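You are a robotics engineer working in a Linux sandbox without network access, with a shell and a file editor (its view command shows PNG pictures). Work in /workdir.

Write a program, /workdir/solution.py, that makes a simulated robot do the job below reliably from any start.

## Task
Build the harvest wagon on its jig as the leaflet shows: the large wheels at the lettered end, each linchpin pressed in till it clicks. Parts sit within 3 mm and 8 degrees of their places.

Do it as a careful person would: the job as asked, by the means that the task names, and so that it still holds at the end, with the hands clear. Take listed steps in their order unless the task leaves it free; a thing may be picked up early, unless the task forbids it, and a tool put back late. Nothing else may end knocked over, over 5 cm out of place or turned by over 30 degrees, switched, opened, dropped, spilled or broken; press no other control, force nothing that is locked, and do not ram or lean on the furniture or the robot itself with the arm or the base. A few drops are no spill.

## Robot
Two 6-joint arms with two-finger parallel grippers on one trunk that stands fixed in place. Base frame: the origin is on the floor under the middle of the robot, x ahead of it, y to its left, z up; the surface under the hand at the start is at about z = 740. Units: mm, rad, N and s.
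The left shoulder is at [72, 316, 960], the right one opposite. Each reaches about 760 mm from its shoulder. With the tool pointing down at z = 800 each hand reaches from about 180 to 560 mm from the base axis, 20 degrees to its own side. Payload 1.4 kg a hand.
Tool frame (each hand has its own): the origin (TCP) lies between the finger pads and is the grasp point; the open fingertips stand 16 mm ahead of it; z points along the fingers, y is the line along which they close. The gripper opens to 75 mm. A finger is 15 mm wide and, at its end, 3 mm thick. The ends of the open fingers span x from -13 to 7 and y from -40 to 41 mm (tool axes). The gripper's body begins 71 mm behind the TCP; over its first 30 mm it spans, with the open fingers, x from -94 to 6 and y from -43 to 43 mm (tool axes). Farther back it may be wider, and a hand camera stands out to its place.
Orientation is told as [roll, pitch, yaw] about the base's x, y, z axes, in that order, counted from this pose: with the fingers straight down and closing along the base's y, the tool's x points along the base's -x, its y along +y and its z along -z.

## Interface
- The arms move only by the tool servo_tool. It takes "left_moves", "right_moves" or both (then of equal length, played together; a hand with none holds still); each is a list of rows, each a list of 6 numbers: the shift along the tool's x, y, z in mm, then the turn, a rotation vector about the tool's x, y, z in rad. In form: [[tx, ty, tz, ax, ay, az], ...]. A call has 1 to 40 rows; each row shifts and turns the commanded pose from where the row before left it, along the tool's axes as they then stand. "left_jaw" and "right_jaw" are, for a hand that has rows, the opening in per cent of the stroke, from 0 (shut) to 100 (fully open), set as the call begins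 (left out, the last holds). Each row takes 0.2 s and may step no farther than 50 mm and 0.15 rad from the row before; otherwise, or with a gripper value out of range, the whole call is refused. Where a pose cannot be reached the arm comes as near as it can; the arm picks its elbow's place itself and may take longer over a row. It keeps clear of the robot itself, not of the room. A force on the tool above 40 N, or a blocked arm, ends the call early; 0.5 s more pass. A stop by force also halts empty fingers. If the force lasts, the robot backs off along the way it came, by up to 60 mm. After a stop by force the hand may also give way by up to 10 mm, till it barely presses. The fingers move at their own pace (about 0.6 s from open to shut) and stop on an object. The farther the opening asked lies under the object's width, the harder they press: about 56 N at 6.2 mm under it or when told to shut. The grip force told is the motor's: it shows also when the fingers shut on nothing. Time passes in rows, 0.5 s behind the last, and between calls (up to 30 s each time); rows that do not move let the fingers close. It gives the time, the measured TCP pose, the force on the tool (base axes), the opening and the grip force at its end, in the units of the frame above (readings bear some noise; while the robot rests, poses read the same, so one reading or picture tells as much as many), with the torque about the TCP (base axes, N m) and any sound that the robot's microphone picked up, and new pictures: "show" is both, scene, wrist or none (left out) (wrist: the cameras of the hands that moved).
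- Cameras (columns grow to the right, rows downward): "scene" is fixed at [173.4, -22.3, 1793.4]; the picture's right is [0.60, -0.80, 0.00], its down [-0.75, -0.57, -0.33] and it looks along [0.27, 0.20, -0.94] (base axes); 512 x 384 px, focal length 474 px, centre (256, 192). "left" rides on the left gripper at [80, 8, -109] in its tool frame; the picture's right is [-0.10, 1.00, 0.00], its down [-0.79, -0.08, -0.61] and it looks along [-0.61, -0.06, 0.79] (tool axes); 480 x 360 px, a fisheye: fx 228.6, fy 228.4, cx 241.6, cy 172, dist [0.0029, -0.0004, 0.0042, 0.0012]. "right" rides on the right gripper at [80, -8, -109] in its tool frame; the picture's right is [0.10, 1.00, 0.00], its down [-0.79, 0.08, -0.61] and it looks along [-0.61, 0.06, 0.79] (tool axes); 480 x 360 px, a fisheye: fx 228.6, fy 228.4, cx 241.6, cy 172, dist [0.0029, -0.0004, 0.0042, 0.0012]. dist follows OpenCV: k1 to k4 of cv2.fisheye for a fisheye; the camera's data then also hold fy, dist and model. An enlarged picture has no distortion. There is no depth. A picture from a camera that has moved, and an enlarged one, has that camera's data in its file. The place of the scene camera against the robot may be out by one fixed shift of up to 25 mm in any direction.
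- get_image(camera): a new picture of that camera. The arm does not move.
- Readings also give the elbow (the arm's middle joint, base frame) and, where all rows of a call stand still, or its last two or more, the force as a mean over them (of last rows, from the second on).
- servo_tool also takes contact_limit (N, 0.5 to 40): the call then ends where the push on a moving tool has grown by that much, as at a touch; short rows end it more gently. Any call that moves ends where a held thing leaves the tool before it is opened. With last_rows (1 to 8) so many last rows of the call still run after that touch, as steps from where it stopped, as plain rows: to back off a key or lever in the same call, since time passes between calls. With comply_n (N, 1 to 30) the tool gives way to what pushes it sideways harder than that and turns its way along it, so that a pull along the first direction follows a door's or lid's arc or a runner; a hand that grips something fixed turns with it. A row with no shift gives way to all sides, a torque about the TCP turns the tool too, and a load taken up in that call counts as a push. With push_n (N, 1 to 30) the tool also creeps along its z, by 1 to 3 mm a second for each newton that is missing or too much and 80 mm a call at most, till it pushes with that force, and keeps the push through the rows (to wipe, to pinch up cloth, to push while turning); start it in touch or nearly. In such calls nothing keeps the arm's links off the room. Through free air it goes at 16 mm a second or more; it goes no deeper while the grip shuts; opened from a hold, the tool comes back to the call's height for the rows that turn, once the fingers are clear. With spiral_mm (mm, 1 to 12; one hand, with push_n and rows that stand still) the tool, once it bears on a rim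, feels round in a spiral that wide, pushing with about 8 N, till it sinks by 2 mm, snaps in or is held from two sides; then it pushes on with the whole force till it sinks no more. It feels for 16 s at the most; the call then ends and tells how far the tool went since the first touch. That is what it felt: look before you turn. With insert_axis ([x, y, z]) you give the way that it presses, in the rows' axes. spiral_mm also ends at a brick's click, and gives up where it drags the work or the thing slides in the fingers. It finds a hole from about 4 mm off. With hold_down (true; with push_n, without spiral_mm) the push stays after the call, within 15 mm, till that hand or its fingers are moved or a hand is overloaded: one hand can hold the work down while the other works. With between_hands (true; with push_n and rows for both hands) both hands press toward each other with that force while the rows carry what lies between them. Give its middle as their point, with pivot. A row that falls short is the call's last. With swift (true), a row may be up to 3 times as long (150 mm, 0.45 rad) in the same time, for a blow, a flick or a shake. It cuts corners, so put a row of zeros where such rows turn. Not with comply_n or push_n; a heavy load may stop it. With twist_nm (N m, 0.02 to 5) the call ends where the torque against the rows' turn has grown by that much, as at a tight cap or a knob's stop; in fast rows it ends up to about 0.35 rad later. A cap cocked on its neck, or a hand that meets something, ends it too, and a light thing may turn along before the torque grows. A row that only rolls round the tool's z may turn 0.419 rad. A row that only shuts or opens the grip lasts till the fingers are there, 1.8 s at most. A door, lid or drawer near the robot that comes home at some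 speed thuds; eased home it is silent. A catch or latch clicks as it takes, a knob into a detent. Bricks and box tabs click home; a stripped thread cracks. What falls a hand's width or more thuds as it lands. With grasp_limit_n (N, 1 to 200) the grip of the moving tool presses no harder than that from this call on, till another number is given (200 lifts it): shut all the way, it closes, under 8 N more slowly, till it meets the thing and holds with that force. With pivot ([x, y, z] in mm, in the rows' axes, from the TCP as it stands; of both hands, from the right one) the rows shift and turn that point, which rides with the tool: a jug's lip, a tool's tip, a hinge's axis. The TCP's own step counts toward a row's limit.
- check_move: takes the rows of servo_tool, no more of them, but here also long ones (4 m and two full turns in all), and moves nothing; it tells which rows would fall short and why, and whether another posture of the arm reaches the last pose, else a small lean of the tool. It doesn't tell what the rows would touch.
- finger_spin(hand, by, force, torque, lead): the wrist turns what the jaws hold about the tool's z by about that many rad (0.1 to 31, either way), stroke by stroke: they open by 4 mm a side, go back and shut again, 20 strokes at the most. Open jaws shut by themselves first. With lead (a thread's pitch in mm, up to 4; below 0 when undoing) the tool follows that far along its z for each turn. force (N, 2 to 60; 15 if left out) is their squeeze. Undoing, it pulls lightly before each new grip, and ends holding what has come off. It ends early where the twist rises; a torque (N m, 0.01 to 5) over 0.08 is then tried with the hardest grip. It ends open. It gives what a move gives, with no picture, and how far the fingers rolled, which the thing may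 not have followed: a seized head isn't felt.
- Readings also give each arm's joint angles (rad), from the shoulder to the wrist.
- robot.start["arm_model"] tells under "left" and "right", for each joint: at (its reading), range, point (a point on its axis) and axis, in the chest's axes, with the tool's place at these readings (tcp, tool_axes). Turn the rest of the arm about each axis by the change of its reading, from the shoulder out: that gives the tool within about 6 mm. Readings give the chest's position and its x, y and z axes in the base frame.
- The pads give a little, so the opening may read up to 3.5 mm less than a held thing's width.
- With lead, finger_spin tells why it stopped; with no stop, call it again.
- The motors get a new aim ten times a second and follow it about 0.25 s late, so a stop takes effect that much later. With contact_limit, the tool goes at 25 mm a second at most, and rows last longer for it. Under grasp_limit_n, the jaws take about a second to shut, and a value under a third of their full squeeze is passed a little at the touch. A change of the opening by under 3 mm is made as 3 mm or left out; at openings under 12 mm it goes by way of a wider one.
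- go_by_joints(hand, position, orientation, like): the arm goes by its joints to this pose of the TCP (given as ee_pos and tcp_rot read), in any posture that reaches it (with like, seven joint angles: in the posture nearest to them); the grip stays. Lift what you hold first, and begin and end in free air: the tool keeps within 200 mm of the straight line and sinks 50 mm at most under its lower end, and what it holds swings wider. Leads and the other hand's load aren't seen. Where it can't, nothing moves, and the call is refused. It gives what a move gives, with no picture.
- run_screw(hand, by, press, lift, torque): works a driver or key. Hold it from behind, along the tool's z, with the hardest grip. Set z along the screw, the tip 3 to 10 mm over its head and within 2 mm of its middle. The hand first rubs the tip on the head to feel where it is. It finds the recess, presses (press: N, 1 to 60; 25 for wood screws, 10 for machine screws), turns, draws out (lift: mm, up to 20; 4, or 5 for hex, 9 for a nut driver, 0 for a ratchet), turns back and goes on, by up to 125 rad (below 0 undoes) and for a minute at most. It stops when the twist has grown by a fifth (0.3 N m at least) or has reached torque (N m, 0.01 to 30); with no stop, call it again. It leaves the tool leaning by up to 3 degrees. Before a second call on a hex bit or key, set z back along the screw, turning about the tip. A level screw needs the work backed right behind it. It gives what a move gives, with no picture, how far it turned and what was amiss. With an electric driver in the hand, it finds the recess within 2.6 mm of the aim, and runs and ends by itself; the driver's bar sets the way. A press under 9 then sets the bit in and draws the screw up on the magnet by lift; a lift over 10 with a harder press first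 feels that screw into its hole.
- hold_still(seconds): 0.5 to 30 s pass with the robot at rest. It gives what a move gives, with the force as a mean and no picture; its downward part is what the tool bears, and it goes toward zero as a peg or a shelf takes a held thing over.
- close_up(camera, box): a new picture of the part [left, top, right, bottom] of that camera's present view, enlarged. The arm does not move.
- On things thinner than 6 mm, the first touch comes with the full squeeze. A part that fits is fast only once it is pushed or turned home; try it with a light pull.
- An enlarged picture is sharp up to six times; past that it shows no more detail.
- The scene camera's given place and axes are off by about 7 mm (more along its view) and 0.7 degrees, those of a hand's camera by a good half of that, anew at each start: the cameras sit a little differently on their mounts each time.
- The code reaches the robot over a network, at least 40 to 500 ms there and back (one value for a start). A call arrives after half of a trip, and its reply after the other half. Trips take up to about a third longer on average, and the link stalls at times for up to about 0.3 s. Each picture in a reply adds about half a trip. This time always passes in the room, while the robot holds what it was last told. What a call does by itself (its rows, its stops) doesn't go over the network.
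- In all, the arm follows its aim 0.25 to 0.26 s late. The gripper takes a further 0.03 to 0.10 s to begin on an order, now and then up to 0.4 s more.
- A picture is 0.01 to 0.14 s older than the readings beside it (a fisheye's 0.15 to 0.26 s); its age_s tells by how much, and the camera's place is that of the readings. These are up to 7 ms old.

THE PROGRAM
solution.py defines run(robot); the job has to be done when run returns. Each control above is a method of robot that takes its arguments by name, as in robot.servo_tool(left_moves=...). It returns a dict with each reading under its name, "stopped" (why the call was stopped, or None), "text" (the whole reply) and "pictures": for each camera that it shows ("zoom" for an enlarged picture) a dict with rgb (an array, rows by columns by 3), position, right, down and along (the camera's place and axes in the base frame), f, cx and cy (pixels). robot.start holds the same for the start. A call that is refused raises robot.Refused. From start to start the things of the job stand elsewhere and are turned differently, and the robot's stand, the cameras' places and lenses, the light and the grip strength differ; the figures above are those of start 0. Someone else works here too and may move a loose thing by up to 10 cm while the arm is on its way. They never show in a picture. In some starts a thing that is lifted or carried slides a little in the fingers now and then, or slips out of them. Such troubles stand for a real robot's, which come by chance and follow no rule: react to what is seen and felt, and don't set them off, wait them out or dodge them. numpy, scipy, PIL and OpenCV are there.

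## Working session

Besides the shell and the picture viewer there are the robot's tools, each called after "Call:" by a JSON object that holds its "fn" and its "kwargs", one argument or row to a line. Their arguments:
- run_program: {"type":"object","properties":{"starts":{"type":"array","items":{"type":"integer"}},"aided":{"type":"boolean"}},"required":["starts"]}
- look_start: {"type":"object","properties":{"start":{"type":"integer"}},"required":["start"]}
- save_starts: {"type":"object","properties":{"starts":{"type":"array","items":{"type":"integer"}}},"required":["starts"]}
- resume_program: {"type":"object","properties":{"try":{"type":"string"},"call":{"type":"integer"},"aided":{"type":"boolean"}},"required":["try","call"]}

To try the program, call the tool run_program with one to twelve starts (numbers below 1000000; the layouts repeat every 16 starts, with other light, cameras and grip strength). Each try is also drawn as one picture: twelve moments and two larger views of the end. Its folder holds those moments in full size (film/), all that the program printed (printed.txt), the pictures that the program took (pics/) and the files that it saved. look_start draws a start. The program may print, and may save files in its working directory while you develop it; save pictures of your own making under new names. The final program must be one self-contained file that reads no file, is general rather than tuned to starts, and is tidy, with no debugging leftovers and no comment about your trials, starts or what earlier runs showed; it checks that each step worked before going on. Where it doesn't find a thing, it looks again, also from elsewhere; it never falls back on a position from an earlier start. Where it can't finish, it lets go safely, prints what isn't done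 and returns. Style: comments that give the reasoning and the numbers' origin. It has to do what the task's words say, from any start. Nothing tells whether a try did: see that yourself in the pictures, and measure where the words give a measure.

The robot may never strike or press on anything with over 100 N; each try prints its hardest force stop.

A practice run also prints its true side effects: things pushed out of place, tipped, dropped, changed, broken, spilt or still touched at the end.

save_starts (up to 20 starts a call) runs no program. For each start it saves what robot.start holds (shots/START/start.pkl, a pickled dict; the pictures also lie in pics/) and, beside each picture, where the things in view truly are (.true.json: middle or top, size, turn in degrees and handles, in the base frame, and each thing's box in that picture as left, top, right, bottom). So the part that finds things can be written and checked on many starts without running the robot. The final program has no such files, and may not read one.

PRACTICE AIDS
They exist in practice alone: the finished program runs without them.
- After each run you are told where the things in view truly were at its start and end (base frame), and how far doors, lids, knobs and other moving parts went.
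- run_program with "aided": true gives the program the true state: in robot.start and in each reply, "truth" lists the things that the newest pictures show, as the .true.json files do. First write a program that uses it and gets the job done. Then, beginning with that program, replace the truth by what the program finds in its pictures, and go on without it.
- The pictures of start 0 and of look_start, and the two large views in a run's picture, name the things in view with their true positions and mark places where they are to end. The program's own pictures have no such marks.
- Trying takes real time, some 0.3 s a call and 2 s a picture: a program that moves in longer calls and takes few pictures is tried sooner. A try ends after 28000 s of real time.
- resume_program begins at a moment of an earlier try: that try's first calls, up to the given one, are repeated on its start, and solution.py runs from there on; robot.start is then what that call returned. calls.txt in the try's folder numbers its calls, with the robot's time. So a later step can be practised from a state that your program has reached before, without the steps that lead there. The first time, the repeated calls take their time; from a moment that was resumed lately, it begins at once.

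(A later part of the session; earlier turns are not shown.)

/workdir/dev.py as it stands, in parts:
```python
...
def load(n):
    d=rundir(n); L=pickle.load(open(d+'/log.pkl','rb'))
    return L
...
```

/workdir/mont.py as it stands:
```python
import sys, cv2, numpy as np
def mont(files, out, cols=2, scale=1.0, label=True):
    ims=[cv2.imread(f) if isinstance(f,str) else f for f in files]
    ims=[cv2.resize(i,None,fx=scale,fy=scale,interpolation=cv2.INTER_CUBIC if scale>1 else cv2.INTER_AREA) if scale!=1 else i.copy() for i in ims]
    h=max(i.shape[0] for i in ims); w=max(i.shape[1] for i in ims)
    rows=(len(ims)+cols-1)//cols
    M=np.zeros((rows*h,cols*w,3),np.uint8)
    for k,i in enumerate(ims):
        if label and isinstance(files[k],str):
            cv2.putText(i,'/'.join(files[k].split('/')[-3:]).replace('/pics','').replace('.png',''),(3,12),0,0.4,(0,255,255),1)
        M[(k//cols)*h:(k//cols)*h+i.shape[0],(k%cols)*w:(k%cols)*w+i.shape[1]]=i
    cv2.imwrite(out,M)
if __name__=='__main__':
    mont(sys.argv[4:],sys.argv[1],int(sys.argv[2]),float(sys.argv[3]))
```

```bash
cd /workdir; cat src/parts.py
```

```text
# --------------------------------------------------------------------------------------------------- the parts
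# All sizes were measured in enlarged pictures of the kit and of the gripper.

BED_TOP, AXLE_RADIUS, AXLE_END, PIN_HOLE = 68.0, 4.5, 85.7, 76.5
AXLES = {'large wheel': (-62.0, 36.0), 'small wheel': (62.0, 30.0)}  # x and z; the lettered end is at -x
BOLSTER, HUB = 44.8, 12.0                                            # half their lengths along the axle
WHEEL_HOME = 57.5                                                    # the middle of the hub's play on the axle
SOCKETS = (30.0, 37.0)
KEEL = 27.0                                                          # half the width on which it rests, loose
ON_AXLE = turn(X, -90)                                               # lays z along the wagon's y


def wagon_shape():
    """The origin is on the table under the peg; x points to the headboard."""
    solids = [box((-95, 95), (-45, 45), (54, BED_TOP), 'red'), box((87, 95), (-45, 45), (67, 108), 'red'),
              lathe([(67, 4), (81.3, 4), (82.5, 2.8)], 'wood', sides=16),
              box((-52, 52), (-35.5, 35.5), (0, 42), 'wood', 0), box((-12, 12), (-52, 52), (0, 4)),     # jig
              box((-53, 53), (-KEEL, KEEL), (40, 54), 'wood', 0),
              box((90, 149), (-5, 5), (36, 44)), box((141, 149), (-20, 20), (36, 44)),                  # tongue
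              box((-95.1, -94), (-38, 38), (55.5, 66.5))]                                               # letters
    t = np.linspace(0, 2 * np.pi, 16, endpoint=False)
    for (x, z), s in itertools.product(AXLES.values(), (1, -1)):
        solids.append(lathe([(s * 40, AXLE_RADIUS), (s * (AXLE_END - 1), AXLE_RADIUS), (s * AXLE_END, 3.5)], 'wood',
                            place=shift((x, 0, z)) @ ON_AXLE, sides=24))
        rim = np.c_[1.8 * np.cos(t), s * PIN_HOLE + 1.8 * np.sin(t), np.sqrt(4.56 ** 2 - (1.8 * np.cos(t)) ** 2)]
        solids.append(Solid(np.vstack([rim, rim * (1, 1, 0)]) + (x, 0, z), 'bore', 3))
    solids += [box((x - 7, x + 7), (-BOLSTER, BOLSTER), (z - 8, 63), 'wood', 0.5) for x, z in AXLES.values()]
    solids += [box((x - 4.3, x + 4.3), (y - 4.3, y + 4.3), (67, BED_TOP + 0.02), 'socket')
               for x, y in itertools.product(*((-v, v) for v in SOCKETS))]
    return Shape(solids)


WAGON = wagon_shape()

# The gripper, a little larger than life. A finger is a wedge, given by sections: z, x from, x to, thickness.
WEDGE = [(16, -3.8, 7, 2.3), (4, -14, 7.3, 4.4), (-22, -37, 7.5, 11.5), (-66, -76, 8, 28)]
FINGERS = {s: Shape([Solid([(x, s * y, z) for z, x0, x1, thick in pair for x in (x0, x1) for y in (0, thick)])
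                     for pair in zip(WEDGE, WEDGE[1:])]) for s in (1, -1)}
PALM = Shape([box((-94, 7), (-44, 44), (-101, -68)),
              lathe([(-175, 33), (-100, 33)], place=shift(-44 * X), sides=10),                  # motor
              box((-20, 80), (-13, 13), (-130, -114)),                                          # camera's stalk
              Solid(apply(pose(rot(-0.66 * Y), (80, 0, -109)), box((-12, 12), (-20, 20), (-26, 0)).corners))])
PALM_CORNERS = np.vstack([PALM[0].corners, PALM[3].corners])
# The last 12 mm of each finger as its own camera sees them; they tell where that camera sits.
TIPS = {s: Shape([Solid([(x, s * y, z) for x, z, thick in ((5.5, 16, 1.7), (-3.6, 16, 2), (6.5, 15, 2), (7, 3, 4.6),
                                                          (-14.8, 3, 4.2)) for y in (0, thick)], 'black'),
                  box((-16, 8), (-s, 6 * s), (-20, 3.5))] + FINGERS[s][1:]) for s in (1, -1)}
TIP = np.array([1.5, 0, 16])   # the middle of the shut fingers' ends
PINCH = 10.0  # things are held this far ahead of the TCP, where the pads reach 6 mm beyond them on all sides


def as_balls(shape, spacings, radii):
    return np.vstack([np.insert(solid.skin(spacing), 3, radius, 1)
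                      for solid, spacing, radius in zip(shape, spacings, radii)])


# Only the fingertips are steered by eye, so the parts farther back get a wider berth.
FINGER_BALLS = {s: as_balls(FINGERS[s], (3, 5, 9), (0, 0.7, 2)) for s in (1, -1)}
PALM_BALLS = as_balls(PALM, (13, 25, 15, 10), (3, 6, 3, 2))


def gripper(T, opening, fingers=FINGERS):
    return [(fingers[s], T @ shift(s * opening / 2 * Y)) for s in (1, -1)] + [(PALM, T)]


def gripper_balls(opening):
    return np.vstack([FINGER_BALLS[s] + (0, s * opening / 2, 0, 0) for s in (1, -1)] + [PALM_BALLS])


class Grasp:
    """A tool pose in a part's frame: the spot `pad` (x, z) of the pads closes on `point`, where it is `width` wide."""

    def __init__(self, point, attitude, width, cost, pad=(0, PINCH)):
        self.point, self.width, self.cost = np.array(point, float), width, cost
        self.tool = shift(point) @ attitude @ shift((-pad[0], 0, -pad[1]))
        # The openings for coming in and for letting go; below 12 mm the fingers would first swing wider.
        self.opening, self.release = max(width + 7, 12.5), max(width + 4, 12.5)


class Kind:
    """A sort of thing: its shape, the turns that leave it alike, the ways to hold it and the ways it can rest."""

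    def __init__(self, name, solids, grasps=(), spins=1, flip=None, tilts=(0,)):
        self.name, self.shape, self.round = name, Shape(solids), spins > 2
        self.balls = as_balls(solids, [max(3, self.shape.radius / 8)] * len(solids), [0] * len(solids))
        alike = [turn(Z, 360 * i / spins) for i in range(spins)]
        self.alike = np.array(alike + ([T @ flip for T in alike] if flip is not None else []))
        itself = [(self.shape, np.eye(4))]
        self.grasps = [g for g in grasps if gap(carried(g.tool, gripper_balls(g.opening)), itself) > 1.5]
        rests = [turn(X, tilt) @ shift(-self.shape.centre) for tilt in tilts]
        self.rests = [shift(-apply(T, self.balls[:, :3])[:, 2].min() * Z) @ T for T in rests]

    def resting_on(self, point, ray):
        """All the poses in which it would rest at the height of `point`, with its middle on the ray through it."""
        return [shift(point + (ray / ray[2] - Z) * apply(T, self.shape.centre)[2]) @ turn(Z, yaw) @ T
                for T in self.rests for yaw in np.arange(0, 360, 350 / self.shape.radius)]

    def nose(self, T, way):
        """The point of its axis that leads when the thing goes that way from this pose."""
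        ahead = np.sign(way @ T[:3, 2])
        return Z * ahead * (self.balls[:, 2] * ahead).max()


def from_above(lean, roll=0):
    """The tool's attitude when it closes along y and comes down z, leaning about y and rolled about x (degrees)."""
    return turn(X, roll) @ turn(Y, lean) @ pose(DOWN)


def wheel_kind(name, R):
    """The axis is z. Held across its tread it can go all the way home; by its faces it can be reached from afar."""
    solids = [lathe([(-4.4, R - 0.6), (-3.8, R), (3.8, R), (4.4, R - 0.6)], 'black', sides=40),
              lathe([(-4.43, R - 1.85), (4.43, R - 1.85)], 'white', sides=40),
              lathe([(-4.46, R - 6), (4.46, R - 6)], sides=20),                                 # web and spokes
              lathe([(-HUB, 9), (HUB, 9)], 'white', sides=24)]
    grasps = [Grasp(0 * X, from_above(90 + a), 2 * R, abs(a) / 60 + (z - 10) / 10, (0, z))
              for a in range(-90, 91, 15) for z in (10, 12.5)]
    grasps += [Grasp((R - 5) * X, turn(X, 90) @ from_above(90 + a), 8.8, 1 + abs(a) / 60, (0, 11)) for a in range(-60, 61, 15)]
    # It rests on its tread, on its hub's end, or propped on both.
    return Kind(name, solids, grasps, 48, turn(X, 180), (90, 0, np.degrees(np.arctan2(HUB - 4.4, R - 9.6))))


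def pin_kind():
    """The origin is under the head. The shaft serves to lend it to the other hand."""
    solids = [lathe([(0, 3.7), (1.8, 5.5), (12, 5.5), (15, 3.5)], 'black', sides=24),
              lathe([(-13, 0.6), (-11, 1.6), (0.5, 1.6)], 'steel', sides=12)]
    # Far off, the hand has to lie flat and yet keep its camera up, so the leans are finer there.
    leans = [*range(-135, 136, 15)]
    grasps = [Grasp(z * Z, from_above(a), width, cost + min(abs(a), 360 - a) / 150, (1.5, 13))
              for z, width, cost, angles in ((7.5, 11, 0, leans), (11, 11, 0.2, leans + [-64, -56, -52, -48]),
                                             (-9, 3.2, 0, range(75, 241, 15))) for a in angles]
    # End to end it can be taken from right beside something, but only to be laid down elsewhere.
    grasps += [Grasp(1 * Z, turn(X, s * 90) @ from_above(90), 28, 2, (3, 13)) for s in (1, -1)]
    return Kind('linchpin', solids, grasps, 48, tilts=(90,))


def pumpkin_kind():
    """Eight lobes, whose grooves are 8 per cent deep, and a stem."""
    profile = [(0, 15.7), (5.3, 23), (15, 26.1), (25, 26.1), (34.7, 23), (40, 15.7)]
    t = np.radians(np.linspace(-22.5, 22.5, 7))
    arc = np.c_[np.cos(t), np.sin(t), 0 * t] * (0.92 + 0.08 * np.cos(4 * t))[:, None]
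    lobe = np.vstack([np.vstack([r * arc, 0 * Z]) + z * Z for z, r in profile])
    solids = [Solid(apply(turn(Z, a), lobe), 'orange') for a in range(0, 360, 45)]
    solids.append(lathe([(39.8, 4), (52, 2.8)], 'stem', sides=12))
    grasps = [Grasp((20 + abs(roll) / 10) * Z, from_above(a, roll), 52.5, abs(a) / 90 + abs(roll) / 20, (0, 8 + abs(roll) / 10))
              for a in range(-120, 121, 12) for roll in (0, -15, 15, -30, 30)]
    # Farthest off, only the stem can be reached: the hand has to lie so flat that its camera needs the stem's height.
    grasps += [Grasp(48 * Z, from_above(a), 6.5, 2, (2, 13)) for a in range(-68, -47, 2)]
    return Kind('pumpkin', solids, grasps, 48, tilts=(0, 90))


def side_kind():
    """The origin is midway between the stakes' feet; x runs along the rails."""
    solids = [box((-77.8, 77.8), (-4.35, 4.35), z, 'white') for z in ((13.4, 25.4), (37.7, 50))]
    solids += [box((x - 4, x + 4), (-3.9, 3.9), (0, 53), 'wood') for x in (-SOCKETS[0], SOCKETS[0])]
    grasps = [Grasp((x, 0, 43.5), from_above(a), 8.7, abs(a) / 90 + abs(x) / 25)
              for x in (0, -15, 15, -45, 45) for a in range(-60, 61, 10)]
    # Lying flat, it is taken across both rails.
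    grasps += [Grasp((x, 0, 31.7), turn(X, s * 90) @ from_above(a), 36.6, 1 + abs(a) / 90, (0, 13))
               for x in (0, -55, 55) for s in (1, -1) for a in (0, -30, 30)]
    return Kind('stake side', solids, grasps, 2, tilts=(0, 90))


LARGE, SMALL = wheel_kind('large wheel', 27.9), wheel_kind('small wheel', 21.9)
PIN, PUMPKIN, SIDE = pin_kind(), pumpkin_kind(), side_kind()
RACK = Kind('rack', [box((-100, 100), (-50, 50), (0, 16), 'wood')])
BLOCK = Kind('pin block', [box((-85, 85), (-20, 20), (0, 16), 'wood')],
             [Grasp((x, 0, 10), from_above(a), 40, abs(a) / 90 + abs(x) / 50) for x in range(-60, 61, 20) for a in (-30, 0, 30)], 2)
BLOCK_HOLES = [shift((x, 0, 16)) for x in (-63, -21, 21, 63)]


def rack_places(mirror):
    """Where a rack holds its parts. The two racks are mirror images."""
    return {LARGE: shift((-58, -30 * mirror, 34.5)) @ ON_AXLE, SMALL: shift((52, -30 * mirror, 28.5)) @ ON_AXLE,
            SIDE: shift((0, 30 * mirror, 3))}
```

```bash
cd /workdir; export OMP_NUM_THREADS=1; python3 - <<'E'
from dev import *
import pickle
for s,rng in ((69,range(112,123)),(64,range(378,391))):
    L=pickle.load(open(f'runs/034_start{s}/log.pkl','rb'))['log']
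    for i in rng:
        n,k,o=L[i-1]; side='left' if s==69 else 'right'
        print(s,i,n,k.get('camera',''),o.get(side+'_ee_pos'),o.get(side+'_ft_force'),o.get(side+'_wrist_torque'),o.get(side+'_opening'))
E
python3 ov.py 34 69 3 0.9 112 115 123p; cp v/a.png v/b.png;  python3 ov.py 34 64 3 0.9 378 381 391p; python3 mont.py v/c.png 1 1 v/b.png v/a.png
```

```text
69 112 close_up left None None None None
69 113 servo_tool  [305.9, 124.3, 768.7] [0.0, 0.8, 0.2] [0.02, 0.01, -0.02] 18.0
69 114 servo_tool  [307.8, 122.2, 769.0] [0.3, -1.9, -0.2] [-0.02, 0.01, 0.03] 18.0
69 115 close_up left None None None None
69 116 servo_tool  [306.1, 128.6, 760.8] [2.0, -3.3, 0.1] [0.01, 0.04, -0.01] 18.0
69 117 servo_tool  [306.4, 129.6, 760.5] [-1.4, 0.1, 1.9] [-0.05, 0.03, -0.01] 18.0
69 118 servo_tool  [304.1, 132.7, 760.3] [-1.5, 0.3, 1.4] [-0.03, -0.02, -0.05] 0.0
69 119 servo_tool  [305.0, 133.1, 760.4] [-0.5, -0.6, 1.5] [-0.01, -0.03, -0.02] 0.0
69 120 servo_tool  [305.0, 133.1, 760.6] [-0.1, -0.9, 0.4] [0.02, 0.01, 0.02] 13.0
69 121 servo_tool  [316.0, 107.5, 789.5] [1.4, -0.1, -1.8] [-0.05, -0.05, -0.05] 13.0
69 122 servo_tool  [288.8, 515.7, 1004.4] [1.8, 1.9, 2.0] [0.03, 0.06, 0.01] 13.0
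64 378 close_up right None None None None
64 379 servo_tool  [330.4, 36.2, 762.5] [-0.3, -0.9, -0.2] [0.02, -0.01, 0.0] 18.0
64 380 servo_tool  [330.4, 36.3, 763.5] [-0.4, 0.0, -0.1] [-0.02, 0.0, -0.04] 18.0
64 381 close_up right None None None None
64 382 servo_tool  [331.9, 39.8, 760.4] [-2.5, -4.3, 9.0] [-0.85, -0.41, -0.41] 17.7
64 383 servo_tool  [332.1, 40.3, 759.9] [-4.7, -6.6, 13.1] [-1.07, -0.57, -0.63] 17.7
64 384 servo_tool  [332.1, 42.4, 759.5] [-2.3, -5.2, 10.3] [-0.85, -0.32, -0.3] 0.0
64 385 servo_tool  [333.2, 45.4, 760.9] [-2.6, -3.7, 6.4] [-0.48, -0.28, -0.22] 0.0
64 386 servo_tool  [330.8, 46.0, 761.9] [-2.8, -3.1, 7.5] [-0.64, -0.42, -0.35] 12.8
64 387 servo_tool  [333.2, 19.0, 776.6] [1.1, 1.4, -1.2] [-0.03, -0.06, -0.03] 13.0
64 388 get_image left None None None None
64 389 close_up left None None None None
64 390 servo_tool  [293.3, -281.2, 1002.8] [0.0, 0.9, -1.6] [0.01, -0.01, -0.02] 13.0
3
3
```

View /workdir/v/c.png

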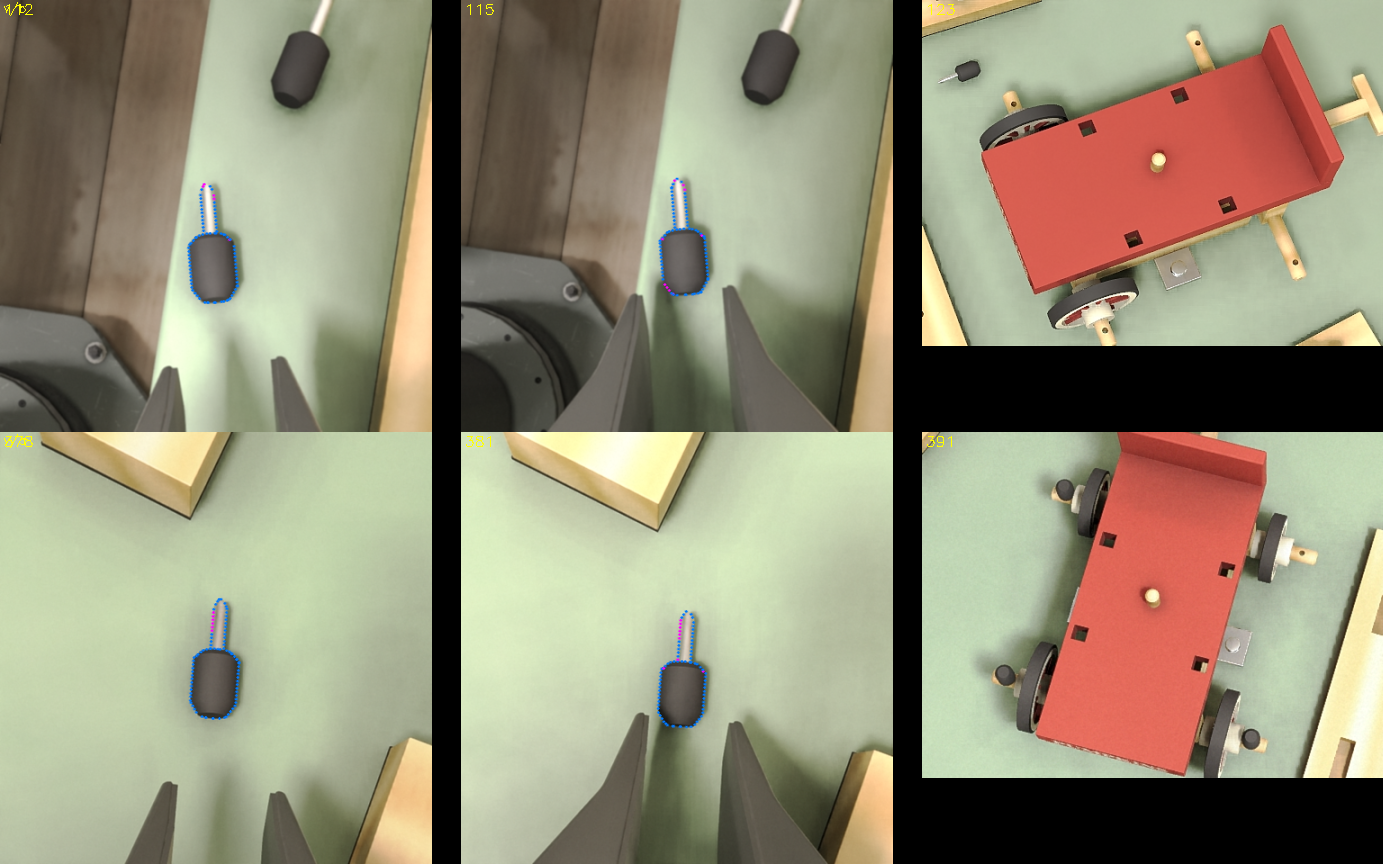

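```bash
cd /workdir; export OMP_NUM_THREADS=1; python3 - <<'E'
from dev import *
import pickle
L=pickle.load(open(f'runs/034_start64/log.pkl','rb'))
for tag,d in L['snaps']:
    if d['call'] in range(280,400): print(tag,d['call'],[(k,T[:3,3].round().tolist(),round(np.degrees(np.arctan2(T[1,0],T[0,0])))) for k,T,m in d['things'] if k in('rack','stake side')])
for c in L['cands']:
    if 369<c[2]<376: print(c[0],c[1][:3,3].round(),c[2:])
print([(i,L['log'][i-1][0],L['log'][i-1][1].get('camera')) for i in range(369,377)])
E
cat src/vis.py
```

```text
trouble 324 [('rack', [464.0, -12.0, 740.0], -1), ('rack', [528.0, 402.0, 740.0], 160), ('stake side', [464.0, -42.0, 743.0], -1), ('stake side', [538.0, 430.0, 743.0], -20)]
6 369 [('rack', [528.0, 402.0, 740.0], 160), ('stake side', [538.0, 430.0, 743.0], -20)]
trouble 384 [('rack', [528.0, 402.0, 740.0], 160), ('stake side', [538.0, 430.0, 743.0], -20), ('rack', [528.0, 401.0, 740.0], 160)]
rack [465. -11. 740.] (372, np.float64(1.0), np.float64(0.7239637255668641), 90, 90)
rack [528. 401. 740.] (372, np.float64(0.9999999999999996), np.float64(0.776819432389922), 91, 91)
rack [ 447. -361.  740.] (372, np.float64(0.48462219471658785), np.float64(0.3741675330892766), 39, 96)
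rack [717. -31. 740.] (372, np.float64(0.11158454311464609), np.float64(0.03203998551749225), 5, 51)
large wheel [596. 413. 775.] (373, np.float64(0.130985982409269), np.float64(0.06767838843562335), 16, 128)
small wheel [490. 452. 769.] (373, np.float64(0.04229012871230983), np.float64(0.01233418815629997), 6, 128)
stake side [519. 373. 743.] (373, np.float64(0.05410791311960157), np.float64(0.021180580281217942), 16, 431)
large wheel [571. 351. 774.] (373, np.float64(0.001735766748223226), np.float64(0.001449117910834388), 2, 137)
small wheel [470. 397. 769.] (373, np.float64(0.03962472302087581), np.float64(0.014123818748616316), 6, 136)
stake side [538. 429. 743.] (373, np.float64(0.7568022830316746), np.float64(0.39445495210206094), 206, 450)
large wheel [465. 396. 775.] (373, np.float64(0.012539832709015146), np.float64(0.0032619215079368728), 2, 141)
small wheel [571. 357. 769.] (373, np.float64(0.00759123107670218), np.float64(0.0033235581607459924), 2, 133)
stake side [538. 429. 743.] (373, np.float64(0.7869127002073278), np.float64(0.40698020564999465), 217, 453)
large wheel [484. 451. 775.] (373, np.float64(0.03543501365011642), np.float64(0.01402701777354309), 5, 130)
small wheel [590. 417. 769.] (373, np.float64(0.049557870732144904), np.float64(0.01800556843314079), 7, 126)
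stake side [520. 372. 743.] (373, np.float64(0.05609855223034345), np.float64(0.02229503181838006), 17, 431)
large wheel [595. 411. 775.] (374, np.float64(0.04630371513310272), np.float64(0.01688262839955891), 7, 135)
small wheel [487. 448. 768.] (374, np.float64(0.052186326964865276), np.float64(0.019441293815185466), 11, 118)
stake side [519. 373. 743.] (374, np.float64(0.043371542020924886), np.float64(0.01895748663789237), 13, 434)
large wheel [571. 350. 775.] (374, np.float64(0.0045344230209040355), np.float64(0.003552611122647635), 5, 138)
small wheel [468. 389. 768.] (374, np.float64(0.0028321081885457422), np.float64(0.002289421528784078), 3, 143)
stake side [538. 429. 743.] (374, np.float64(0.7980771887180413), np.float64(0.4048050218386729), 218, 451)
large wheel [465. 396. 774.] (374, np.float64(0.0066141703475306865), np.float64(0.001769085652353714), 1, 135)
small wheel [568. 359. 769.] (374, np.float64(0.0007337009913973787), np.float64(0.00023243865941455653), 1, 139)
stake side [538. 429. 743.] (374, np.float64(0.8060092955763627), np.float64(0.414906963829065), 221, 453)
large wheel [482. 452. 774.] (374, np.float64(0.04299366044277576), np.float64(0.014587409939352963), 6, 125)
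small wheel [590. 411. 769.] (374, np.float64(0.02867584367128458), np.float64(0.0083245770637916), 4, 124)
stake side [516. 374. 743.] (374, np.float64(0.06140458406198234), np.float64(0.01942533601528006), 20, 430)
stake side [475. -53. 740.] (375, np.float64(0.42187145704419393), np.float64(0.22463597336728938), 86, 318)
stake side [475. -53. 740.] (375, np.float64(0.40783055486285685), np.float64(0.21865709591090848), 85, 320)
stake side [475. -53. 740.] (375, np.float64(0.4099333000225122), np.float64(0.2196777206122568), 85, 319)
stake side [475. -53. 740.] (375, np.float64(0.42187431596805747), np.float64(0.22463712386912618), 86, 318)
stake side [475. -47. 740.] (375, np.float64(0.13930059402358577), np.float64(0.08805989687621847), 25, 155)
[(369, 'close_up', 'left'), (370, 'servo_tool', None), (371, 'servo_tool', None), (372, 'get_image', 'scene'), (373, 'close_up', 'scene'), (374, 'close_up', 'scene'), (375, 'close_up', 'scene'), (376, 'servo_tool', None)]


# ------------------------------------------------------------------------------------------------ solid models

# The materials' colours in white light, as the cameras show them. No edge is sought beside 'unknown'.
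COLOURS = dict(table=(150, 170, 145), red=(195, 62, 58), wood=(232, 195, 142), black=(56, 54, 58),
               white=(232, 226, 210), steel=(185, 185, 182), orange=(235, 125, 30), stem=(70, 42, 30),
               socket=(60, 16, 15), bore=(85, 55, 28), unknown=(150, 170, 145))
MATERIAL = {name: i for i, name in enumerate(COLOURS)}
RGB = np.array(list(COLOURS.values()), np.float32)
FAR = 30.0  # gaps wider than this are all the same to the planner


class Solid:
    """A convex lump: its planes serve for hiding and for distances, its edges for matching."""

    def __init__(self, points, material='unknown', weight=1.0):
        hull = ConvexHull(points)
        eq = hull.equations
        self.material, self.weight = MATERIAL[material], weight * (material != 'unknown')
        self.planes = eq[np.unique(np.round(eq, 4), axis=0, return_index=True)[1]]
        self.triangles, self.corners = hull.points[hull.simplices], hull.points[hull.vertices]
        self.centre = self.corners.mean(0)
        self.radius = np.linalg.norm(self.corners - self.centre, axis=1).max()
        face, k = np.nonzero(hull.neighbors > np.arange(len(eq))[:, None])
        n1, n2 = eq[face, :3], eq[hull.neighbors[face, k], :3]
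        bend = (n1 * n2).sum(1)
        real = bend < 0.99999
        self.a, self.b = (hull.points[hull.simplices[face, (k + i) % 3]][real] for i in (1, 2))
        self.n1, self.n2, self.crease = n1[real], n2[real], bend[real] < 0.8

    def skin(self, spacing):
        """Points all over the surface, about `spacing` apart, the corners among them."""
        points = [self.corners]
        for a, b, c in self.triangles:
            n = int(max(length(b - a), length(c - a), length(c - b)) / spacing * 1.5) + 1
            i, j = np.triu_indices(n + 1)
            points.append(a + np.outer(i, b - a) / n + np.outer(n - j, c - a) / n)
        points = np.vstack(points)
        return points[np.unique(np.round(points / spacing), axis=0, return_index=True)[1]]


class Shape(list):
    """Solids that move as one, with a ball round them all. A body is a (shape, pose) pair."""

    def __init__(self, solids):
        super().__init__(solids)
        corners = np.vstack([s.corners for s in solids])
        self.centre = (corners.min(0) + corners.max(0)) / 2
        self.radius = np.linalg.norm(corners - self.centre, axis=1).max()


def box(x, y, z, *look):
    return Solid(list(itertools.product(x, y, z)), *look)


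def lathe(profile, *look, place=np.eye(4), sides=32):
    """A turned shape about z from (height, radius) pairs; the polygon straddles the circle."""
    t = (np.arange(sides) + 0.5) * 2 * np.pi / sides
    ring = np.c_[np.cos(t), np.sin(t), 0 * t] * 2 / (1 + np.cos(np.pi / sides))
    return Solid(apply(place, np.vstack([ring * r + Z * h for h, r in profile])), *look)


def gap(balls, bodies):
    """The least distance between balls (rows of x, y, z, radius) and bodies; below zero they overlap."""
    least = FAR
    for shape, T in bodies:
        offset = balls[:, :3] - apply(T, shape.centre)
        near = balls[np.einsum('ij,ij->i', offset, offset) < (shape.radius + max(least, 0) + balls[:, 3]) ** 2]
        if not len(near):
            continue
        points = apply(inv(T), near[:, :3])
        for solid in shape:
            offset = points - solid.centre
            i = np.einsum('ij,ij->i', offset, offset) < (solid.radius + max(least, 0) + near[:, 3]) ** 2
            if i.any():
                outside = (points[i] @ solid.planes[:, :3].T + solid.planes[:, 3]).max(1)
                least = min(least, (outside - near[i, 3]).min())
    return least


def carried(T, balls):
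    return np.c_[apply(T, balls[:, :3]), balls[:, 3]]


def cast(bodies, eye, rays, floor=TABLE):
    """Distance, material and upward share of the normal where each ray from `eye` first meets something."""
    depth = np.where(rays[:, 2] < -1e-3, (floor - eye[2]) / np.minimum(rays[:, 2], -1e-3), 1e5)
    material, up = np.zeros(len(rays), int), np.ones(len(rays))

    def grazing(ball, origin, directions):
        v = ball.centre - origin
        return np.nonzero(v @ v - np.maximum(directions @ v, 0) ** 2 < ball.radius ** 2)[0]

    for shape, T in bodies:
        origin, directions = apply(inv(T), eye), rays @ T[:3, :3]
        if not len(grazing(shape, origin, directions)):
            continue
        for s in shape:
            near = grazing(s, origin, directions)
            if not len(near):
                continue
            slope = directions[near] @ s.planes[:, :3].T
            t = -(s.planes[:, :3] @ origin + s.planes[:, 3]) / np.where(np.abs(slope) < 1e-9, 1e-9, slope)
            entries = np.where(slope < 0, t, -1e9)
            face, entry = entries.argmax(1), entries.max(1)
            hit = (entry < np.where(slope < 0, 1e9, t).min(1)) & (entry > 0) & (entry < depth[near])
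            i = near[hit]
            depth[i], material[i], up[i] = entry[hit], s.material, s.planes[face[hit], :3] @ T[2, :3]
    return depth, material, up


# ---------------------------------------------------------------------------------- fitting models to pictures

def features(rgb):
    """Log brightness and two log colour ratios: exposure and colour cast only shift them."""
    r, g, b = np.moveaxis(np.log(rgb.astype(np.float32) + 14), -1, 0)
    return np.stack([0.17 * (r + g + b), 1.8 * (r - g), 0.9 * (g - b)], -1)


class Picture:
    """One picture with its lens. `told` is the camera's pose as given, `camera` the one believed."""

    def __init__(self, data, camera=None):
        self.colour = np.ascontiguousarray(data['rgb'], np.float32)
        self.size = np.array(self.colour.shape[1::-1])
        self.f = np.array([data['f'], data.get('fy', data['f'])])
        self.c = np.array([data['cx'], data['cy']]) - 0.5   # array indices count from the first pixel's middle
        self.fisheye = data.get('model') == 'fisheye'
        if self.fisheye:
            self.angle = np.linspace(0, 2.0, 400)
            self.bent = self.angle * np.polyval(np.r_[data['dist'][::-1], 1], self.angle ** 2)
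        axes = Rotation.from_matrix(np.array([data['right'], data['down'], data['along']]).T).as_matrix()
        self.told = pose(axes, data['position'])
        self.camera = self.told if camera is None else camera

    def project(self, points):
        p = (np.atleast_2d(points) - self.camera[:3, 3]) @ self.camera[:3, :3]
        if self.fisheye:
            r = np.hypot(p[:, 0], p[:, 1]) + 1e-9
            scale = np.interp(np.arctan2(r, p[:, 2]), self.angle, self.bent) / r
        else:
            scale = 1 / np.maximum(p[:, 2], 1.0)
        return self.c + self.f * p[:, :2] * scale[:, None]

    def rays(self, pixels):
        m = (np.atleast_2d(pixels) - self.c) / self.f
        r = np.hypot(m[:, 0], m[:, 1]) + 1e-9
        t = np.interp(r, self.bent, self.angle) if self.fisheye else np.arctan(r)
        return np.c_[m * (np.sin(t) / r)[:, None], np.cos(t)] @ self.camera[:3, :3].T

    def scale(self, point):
        """Pixels for a millimetre at that point."""
        return self.f[0] / length(point - self.camera[:3, 3])

    def inside(self, pixels, margin=3):
        ok = ((pixels >= margin) & (pixels < self.size - margin)).all(-1)
        if self.fisheye:  # the lens's circle of light fades out at about one focal length from the middle
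            ok &= np.linalg.norm(pixels - self.c, axis=-1) < self.f[0]
        return ok

    def sample(self, pixels, image=None):
        pixels = np.asarray(pixels, np.float32)
        return cv2.remap(self.colour if image is None else image, pixels[..., 0], pixels[..., 1], cv2.INTER_LINEAR,
                         borderMode=cv2.BORDER_REPLICATE)


def likeness(found, expected):
    """0 to 1: how well a colour step in a picture agrees with the expected one, in kind and in size."""
    dot = np.maximum((found * expected).sum(-1), 0)
    size = (expected ** 2).sum(-1)
    return np.tanh(2.2 * dot / size) * dot ** 2 / (size * (found ** 2).sum(-1) + 1e-6)


class Outline:
    """Points on the visible edges of a body, each with the colour step to expect there."""

    def __init__(self, picture, body, others, spacing):
        self.picture = picture
        eye, (shape, T) = picture.camera[:3, 3], body
        origin = apply(inv(T), eye)
        A, B, weight = [], [], []
        for s in shape:
            if s.weight:
                front1, front2 = (((origin - s.a) * n).sum(1) > 0 for n in (s.n1, s.n2))
                use = (front1 != front2) | (front1 & s.crease)
                A.append(apply(T, s.a[use]))
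                B.append(apply(T, s.b[use]))
                weight.append(np.full(use.sum(), s.weight))
        A, B, weight = np.vstack(A), np.vstack(B), np.concatenate(weight)
        spans = np.minimum(np.linalg.norm(picture.project(A) - picture.project(B), axis=1), 2000)
        ends = np.cumsum(spans)
        at = np.arange(spacing / 2, spans.sum() - 1e-6, spacing)
        edge = np.searchsorted(ends, at)
        P = B[edge] + (A - B)[edge] * ((ends[edge] - at) / spans[edge])[:, None]
        uv = picture.project(P)
        ok = picture.inside(uv) & ((P - eye) @ picture.camera[:3, 2] > 10)
        edge, P, uv = edge[ok], P[ok], uv[ok]
        tangent = picture.project(P + 1e-3 * (B - A)[edge]) - uv
        normal = tangent[:, ::-1] * (1, -1) / (np.linalg.norm(tangent, axis=1)[:, None] + 1e-12)
        probes = picture.rays(np.vstack([uv + k * normal for k in (0, -1.2, 1.2, -2.5, 2.5)]))
        depth, material, up = (v.reshape(5, -1) for v in cast([body] + others, eye, probes))
        # The light comes from above, so upright faces are the darker ones.
        shaded = RGB[material[1:3]] * (0.7 + 0.3 * np.maximum(up[1:3], -0.3))[..., None]
        step = np.diff(features(shaded), axis=0)[0]
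        size, distance = np.linalg.norm(step, axis=1), np.linalg.norm(P - eye, axis=1)
        ok = (depth[0] > distance - 0.4) & (size > 0.12) & (material != MATERIAL['unknown']).all(0)
        # An edge right beside another one can't be told from it.
        ok &= (depth[1:].min(0) > distance - 25) & (material[1] == material[3]) & (material[2] == material[4])
        self.points, self.pixels, self.normal, self.step = P[ok], uv[ok], normal[ok], step[ok]
        self.weight = (weight[edge] * np.where(material[1] == material[2], 0.3, 1) * np.minimum(size / 0.4, 1))[ok]

    def best_shift(self, reach):
        """The shift of the whole outline, within `reach` pixels, that agrees best; and how well it does."""
        grain = max(1.0, reach / 12)
        image = self.picture.colour if grain < 1.5 else cv2.GaussianBlur(self.picture.colour, (0, 0), 0.6 * grain)
        k = np.arange(-int(reach / grain), int(reach / grain) + 1) * grain
        shifts = np.stack(np.meshgrid(k, k), -1).reshape(-1, 2)
        i = np.arange(0, len(self.pixels), len(self.pixels) // 150 + 1)
        at, across = self.pixels[i, None] + shifts, self.normal[i, None] * (0.8 + 0.7 * grain)
        found = features(self.picture.sample(at + across, image)) - features(self.picture.sample(at - across, image))
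        score = self.weight[i] @ (likeness(found, self.step[i, None]) * self.picture.inside(at))
        best = np.argmax(score * (1 - 0.1 * (shifts ** 2).sum(1) / reach ** 2))
        return shifts[best], score[best] / self.weight[i].sum()

    def match(self, pixels, reach):
        """Seeks each point's edge along its normal: where it lies (`found`) and how `sure` that is."""
        s = np.arange(-reach - 3, reach + 3.1, 0.5)
        line = pixels[:, None] + s[:, None] * self.normal[:, None]
        along = self.normal[:, None, ::-1] * (1, -1)
        rgb = sum(self.picture.sample(line + k * along) for k in (-1.2, 0, 1.2)) / 3
        F = features(rgb)
        mid = np.arange(6, len(s) - 6)
        like = likeness(F[:, mid + 3] - F[:, mid - 3], self.step[:, None])
        sharp = np.maximum(((F[:, mid + 1] - F[:, mid - 1]) * self.step[:, None]).sum(-1), 0)
        sharp /= sharp.max(1, initial=1e-6)[:, None]
        best = np.argmax(like * (0.6 + 0.4 * sharp) * (1 - 0.35 * (s[mid] / (reach + 0.5)) ** 2), 1)
        rows = np.arange(len(pixels))
        # Ratios lean toward the darker side, so the edge itself is placed by the plain colours.
        window = rgb[rows[:, None], mid[best][:, None] + np.arange(-6, 7)]
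        slope = ((window[:, 2:] - window[:, :-2]) * (window[:, 10] - window[:, 2])[:, None]).sum(-1)
        slope = np.maximum(slope[:, 1:-1] - 0.4 * np.maximum(slope[:, 2:9].max(1), 0)[:, None], 0) + 1e-9
        place = s[mid[best]] + 0.5 * (slope @ np.arange(-4, 5)) / slope.sum(1)
        self.found = pixels + place[:, None] * self.normal
        self.sure = like[rows, best] * self.picture.inside(pixels)


class Fit:
    """Shifts and turns bodies as one, about `centre`, till their edges lie on those in the pictures.

    spread: how far off they may be, three shifts and three turns along `axes`, or an earlier fit's covariance.
    search: how far to look for them (mm).
    Gives `motion` and its `covariance`; of the `expected` outline points, the `count` and the share (`agreement`)
    that were found; and a `score`, which is that share weighted by how well the colours match.
    """

    def __init__(self, pictures, bodies, others, centre, spread, axes=np.eye(3), search=0.0, rounds=(5, 3, 1.5)):
        self.motion, self.agreement, self.score, self.count, self.expected = np.eye(4), 0.0, 0.0, 0, 0
        basis = np.linalg.cholesky(spread) if np.ndim(spread) == 2 else np.kron(np.eye(2), axes) * spread
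        self.covariance = basis @ basis.T
        radius = max(shape.radius for shape, _ in bodies)
        x = np.zeros(6)
        for n, reach in enumerate(rounds):
            now = [(shape, self.motion @ T) for shape, T in bodies]
            lines = [Outline(p, body, now[:i] + now[i + 1:] + others, np.clip(radius * p.scale(centre) / 12, 1.5, 4))
                     for p in pictures for i, body in enumerate(now)]
            self.lines = lines = [line for line in lines if len(line.points) >= 5]
            if not lines:
                return
            for line in lines:
                far = search * line.picture.scale(centre) if n == 0 else 0
                line.match(line.pixels + (line.best_shift(far)[0] if far > 2 else 0), reach)
                line.home = apply(inv(self.motion), line.points)
                line.unit = max(1.0, 0.28 * line.picture.scale(centre))   # the models are good to about 0.3 mm

            def misses(x):
                M = motion(basis @ x, centre)
                return np.concatenate([((line.picture.project(apply(M, line.home)) - line.found) * line.normal).sum(1)
                                       / line.unit for line in lines])

            weight, sure = (np.concatenate([getattr(line, k) for line in lines]) for k in ('weight', 'sure'))
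            r = misses(x)
            for soft in (max(4 * reach, np.abs(r).mean() * 2), reach, 0.5 * reach, max(0.25 * reach, 0.5)):
                J = np.array([misses(x + d) - r for d in 1e-3 * np.eye(6)]).T * 1e3
                # Neighbouring points err alike, so each counts as if it were good to 1.5 px only.
                w = weight * sure * (sure > 0.15) / (1 + (r / soft) ** 2) ** 2 / 1.5 ** 2
                normal = J.T @ (J * w[:, None]) + np.eye(6)
                x -= np.linalg.solve(normal, J.T @ (w * r) + x)
                r = misses(x)
            self.motion = motion(basis @ x, centre)
        good = (np.abs(r) < 1.2) & (sure > 0.25)
        self.agreement, self.count, self.expected = weight @ good / weight.sum(), int(good.sum()), len(good)
        self.score = weight @ (good * sure) / weight.sum()
        self.covariance = basis @ np.linalg.inv(normal) @ basis.T
```

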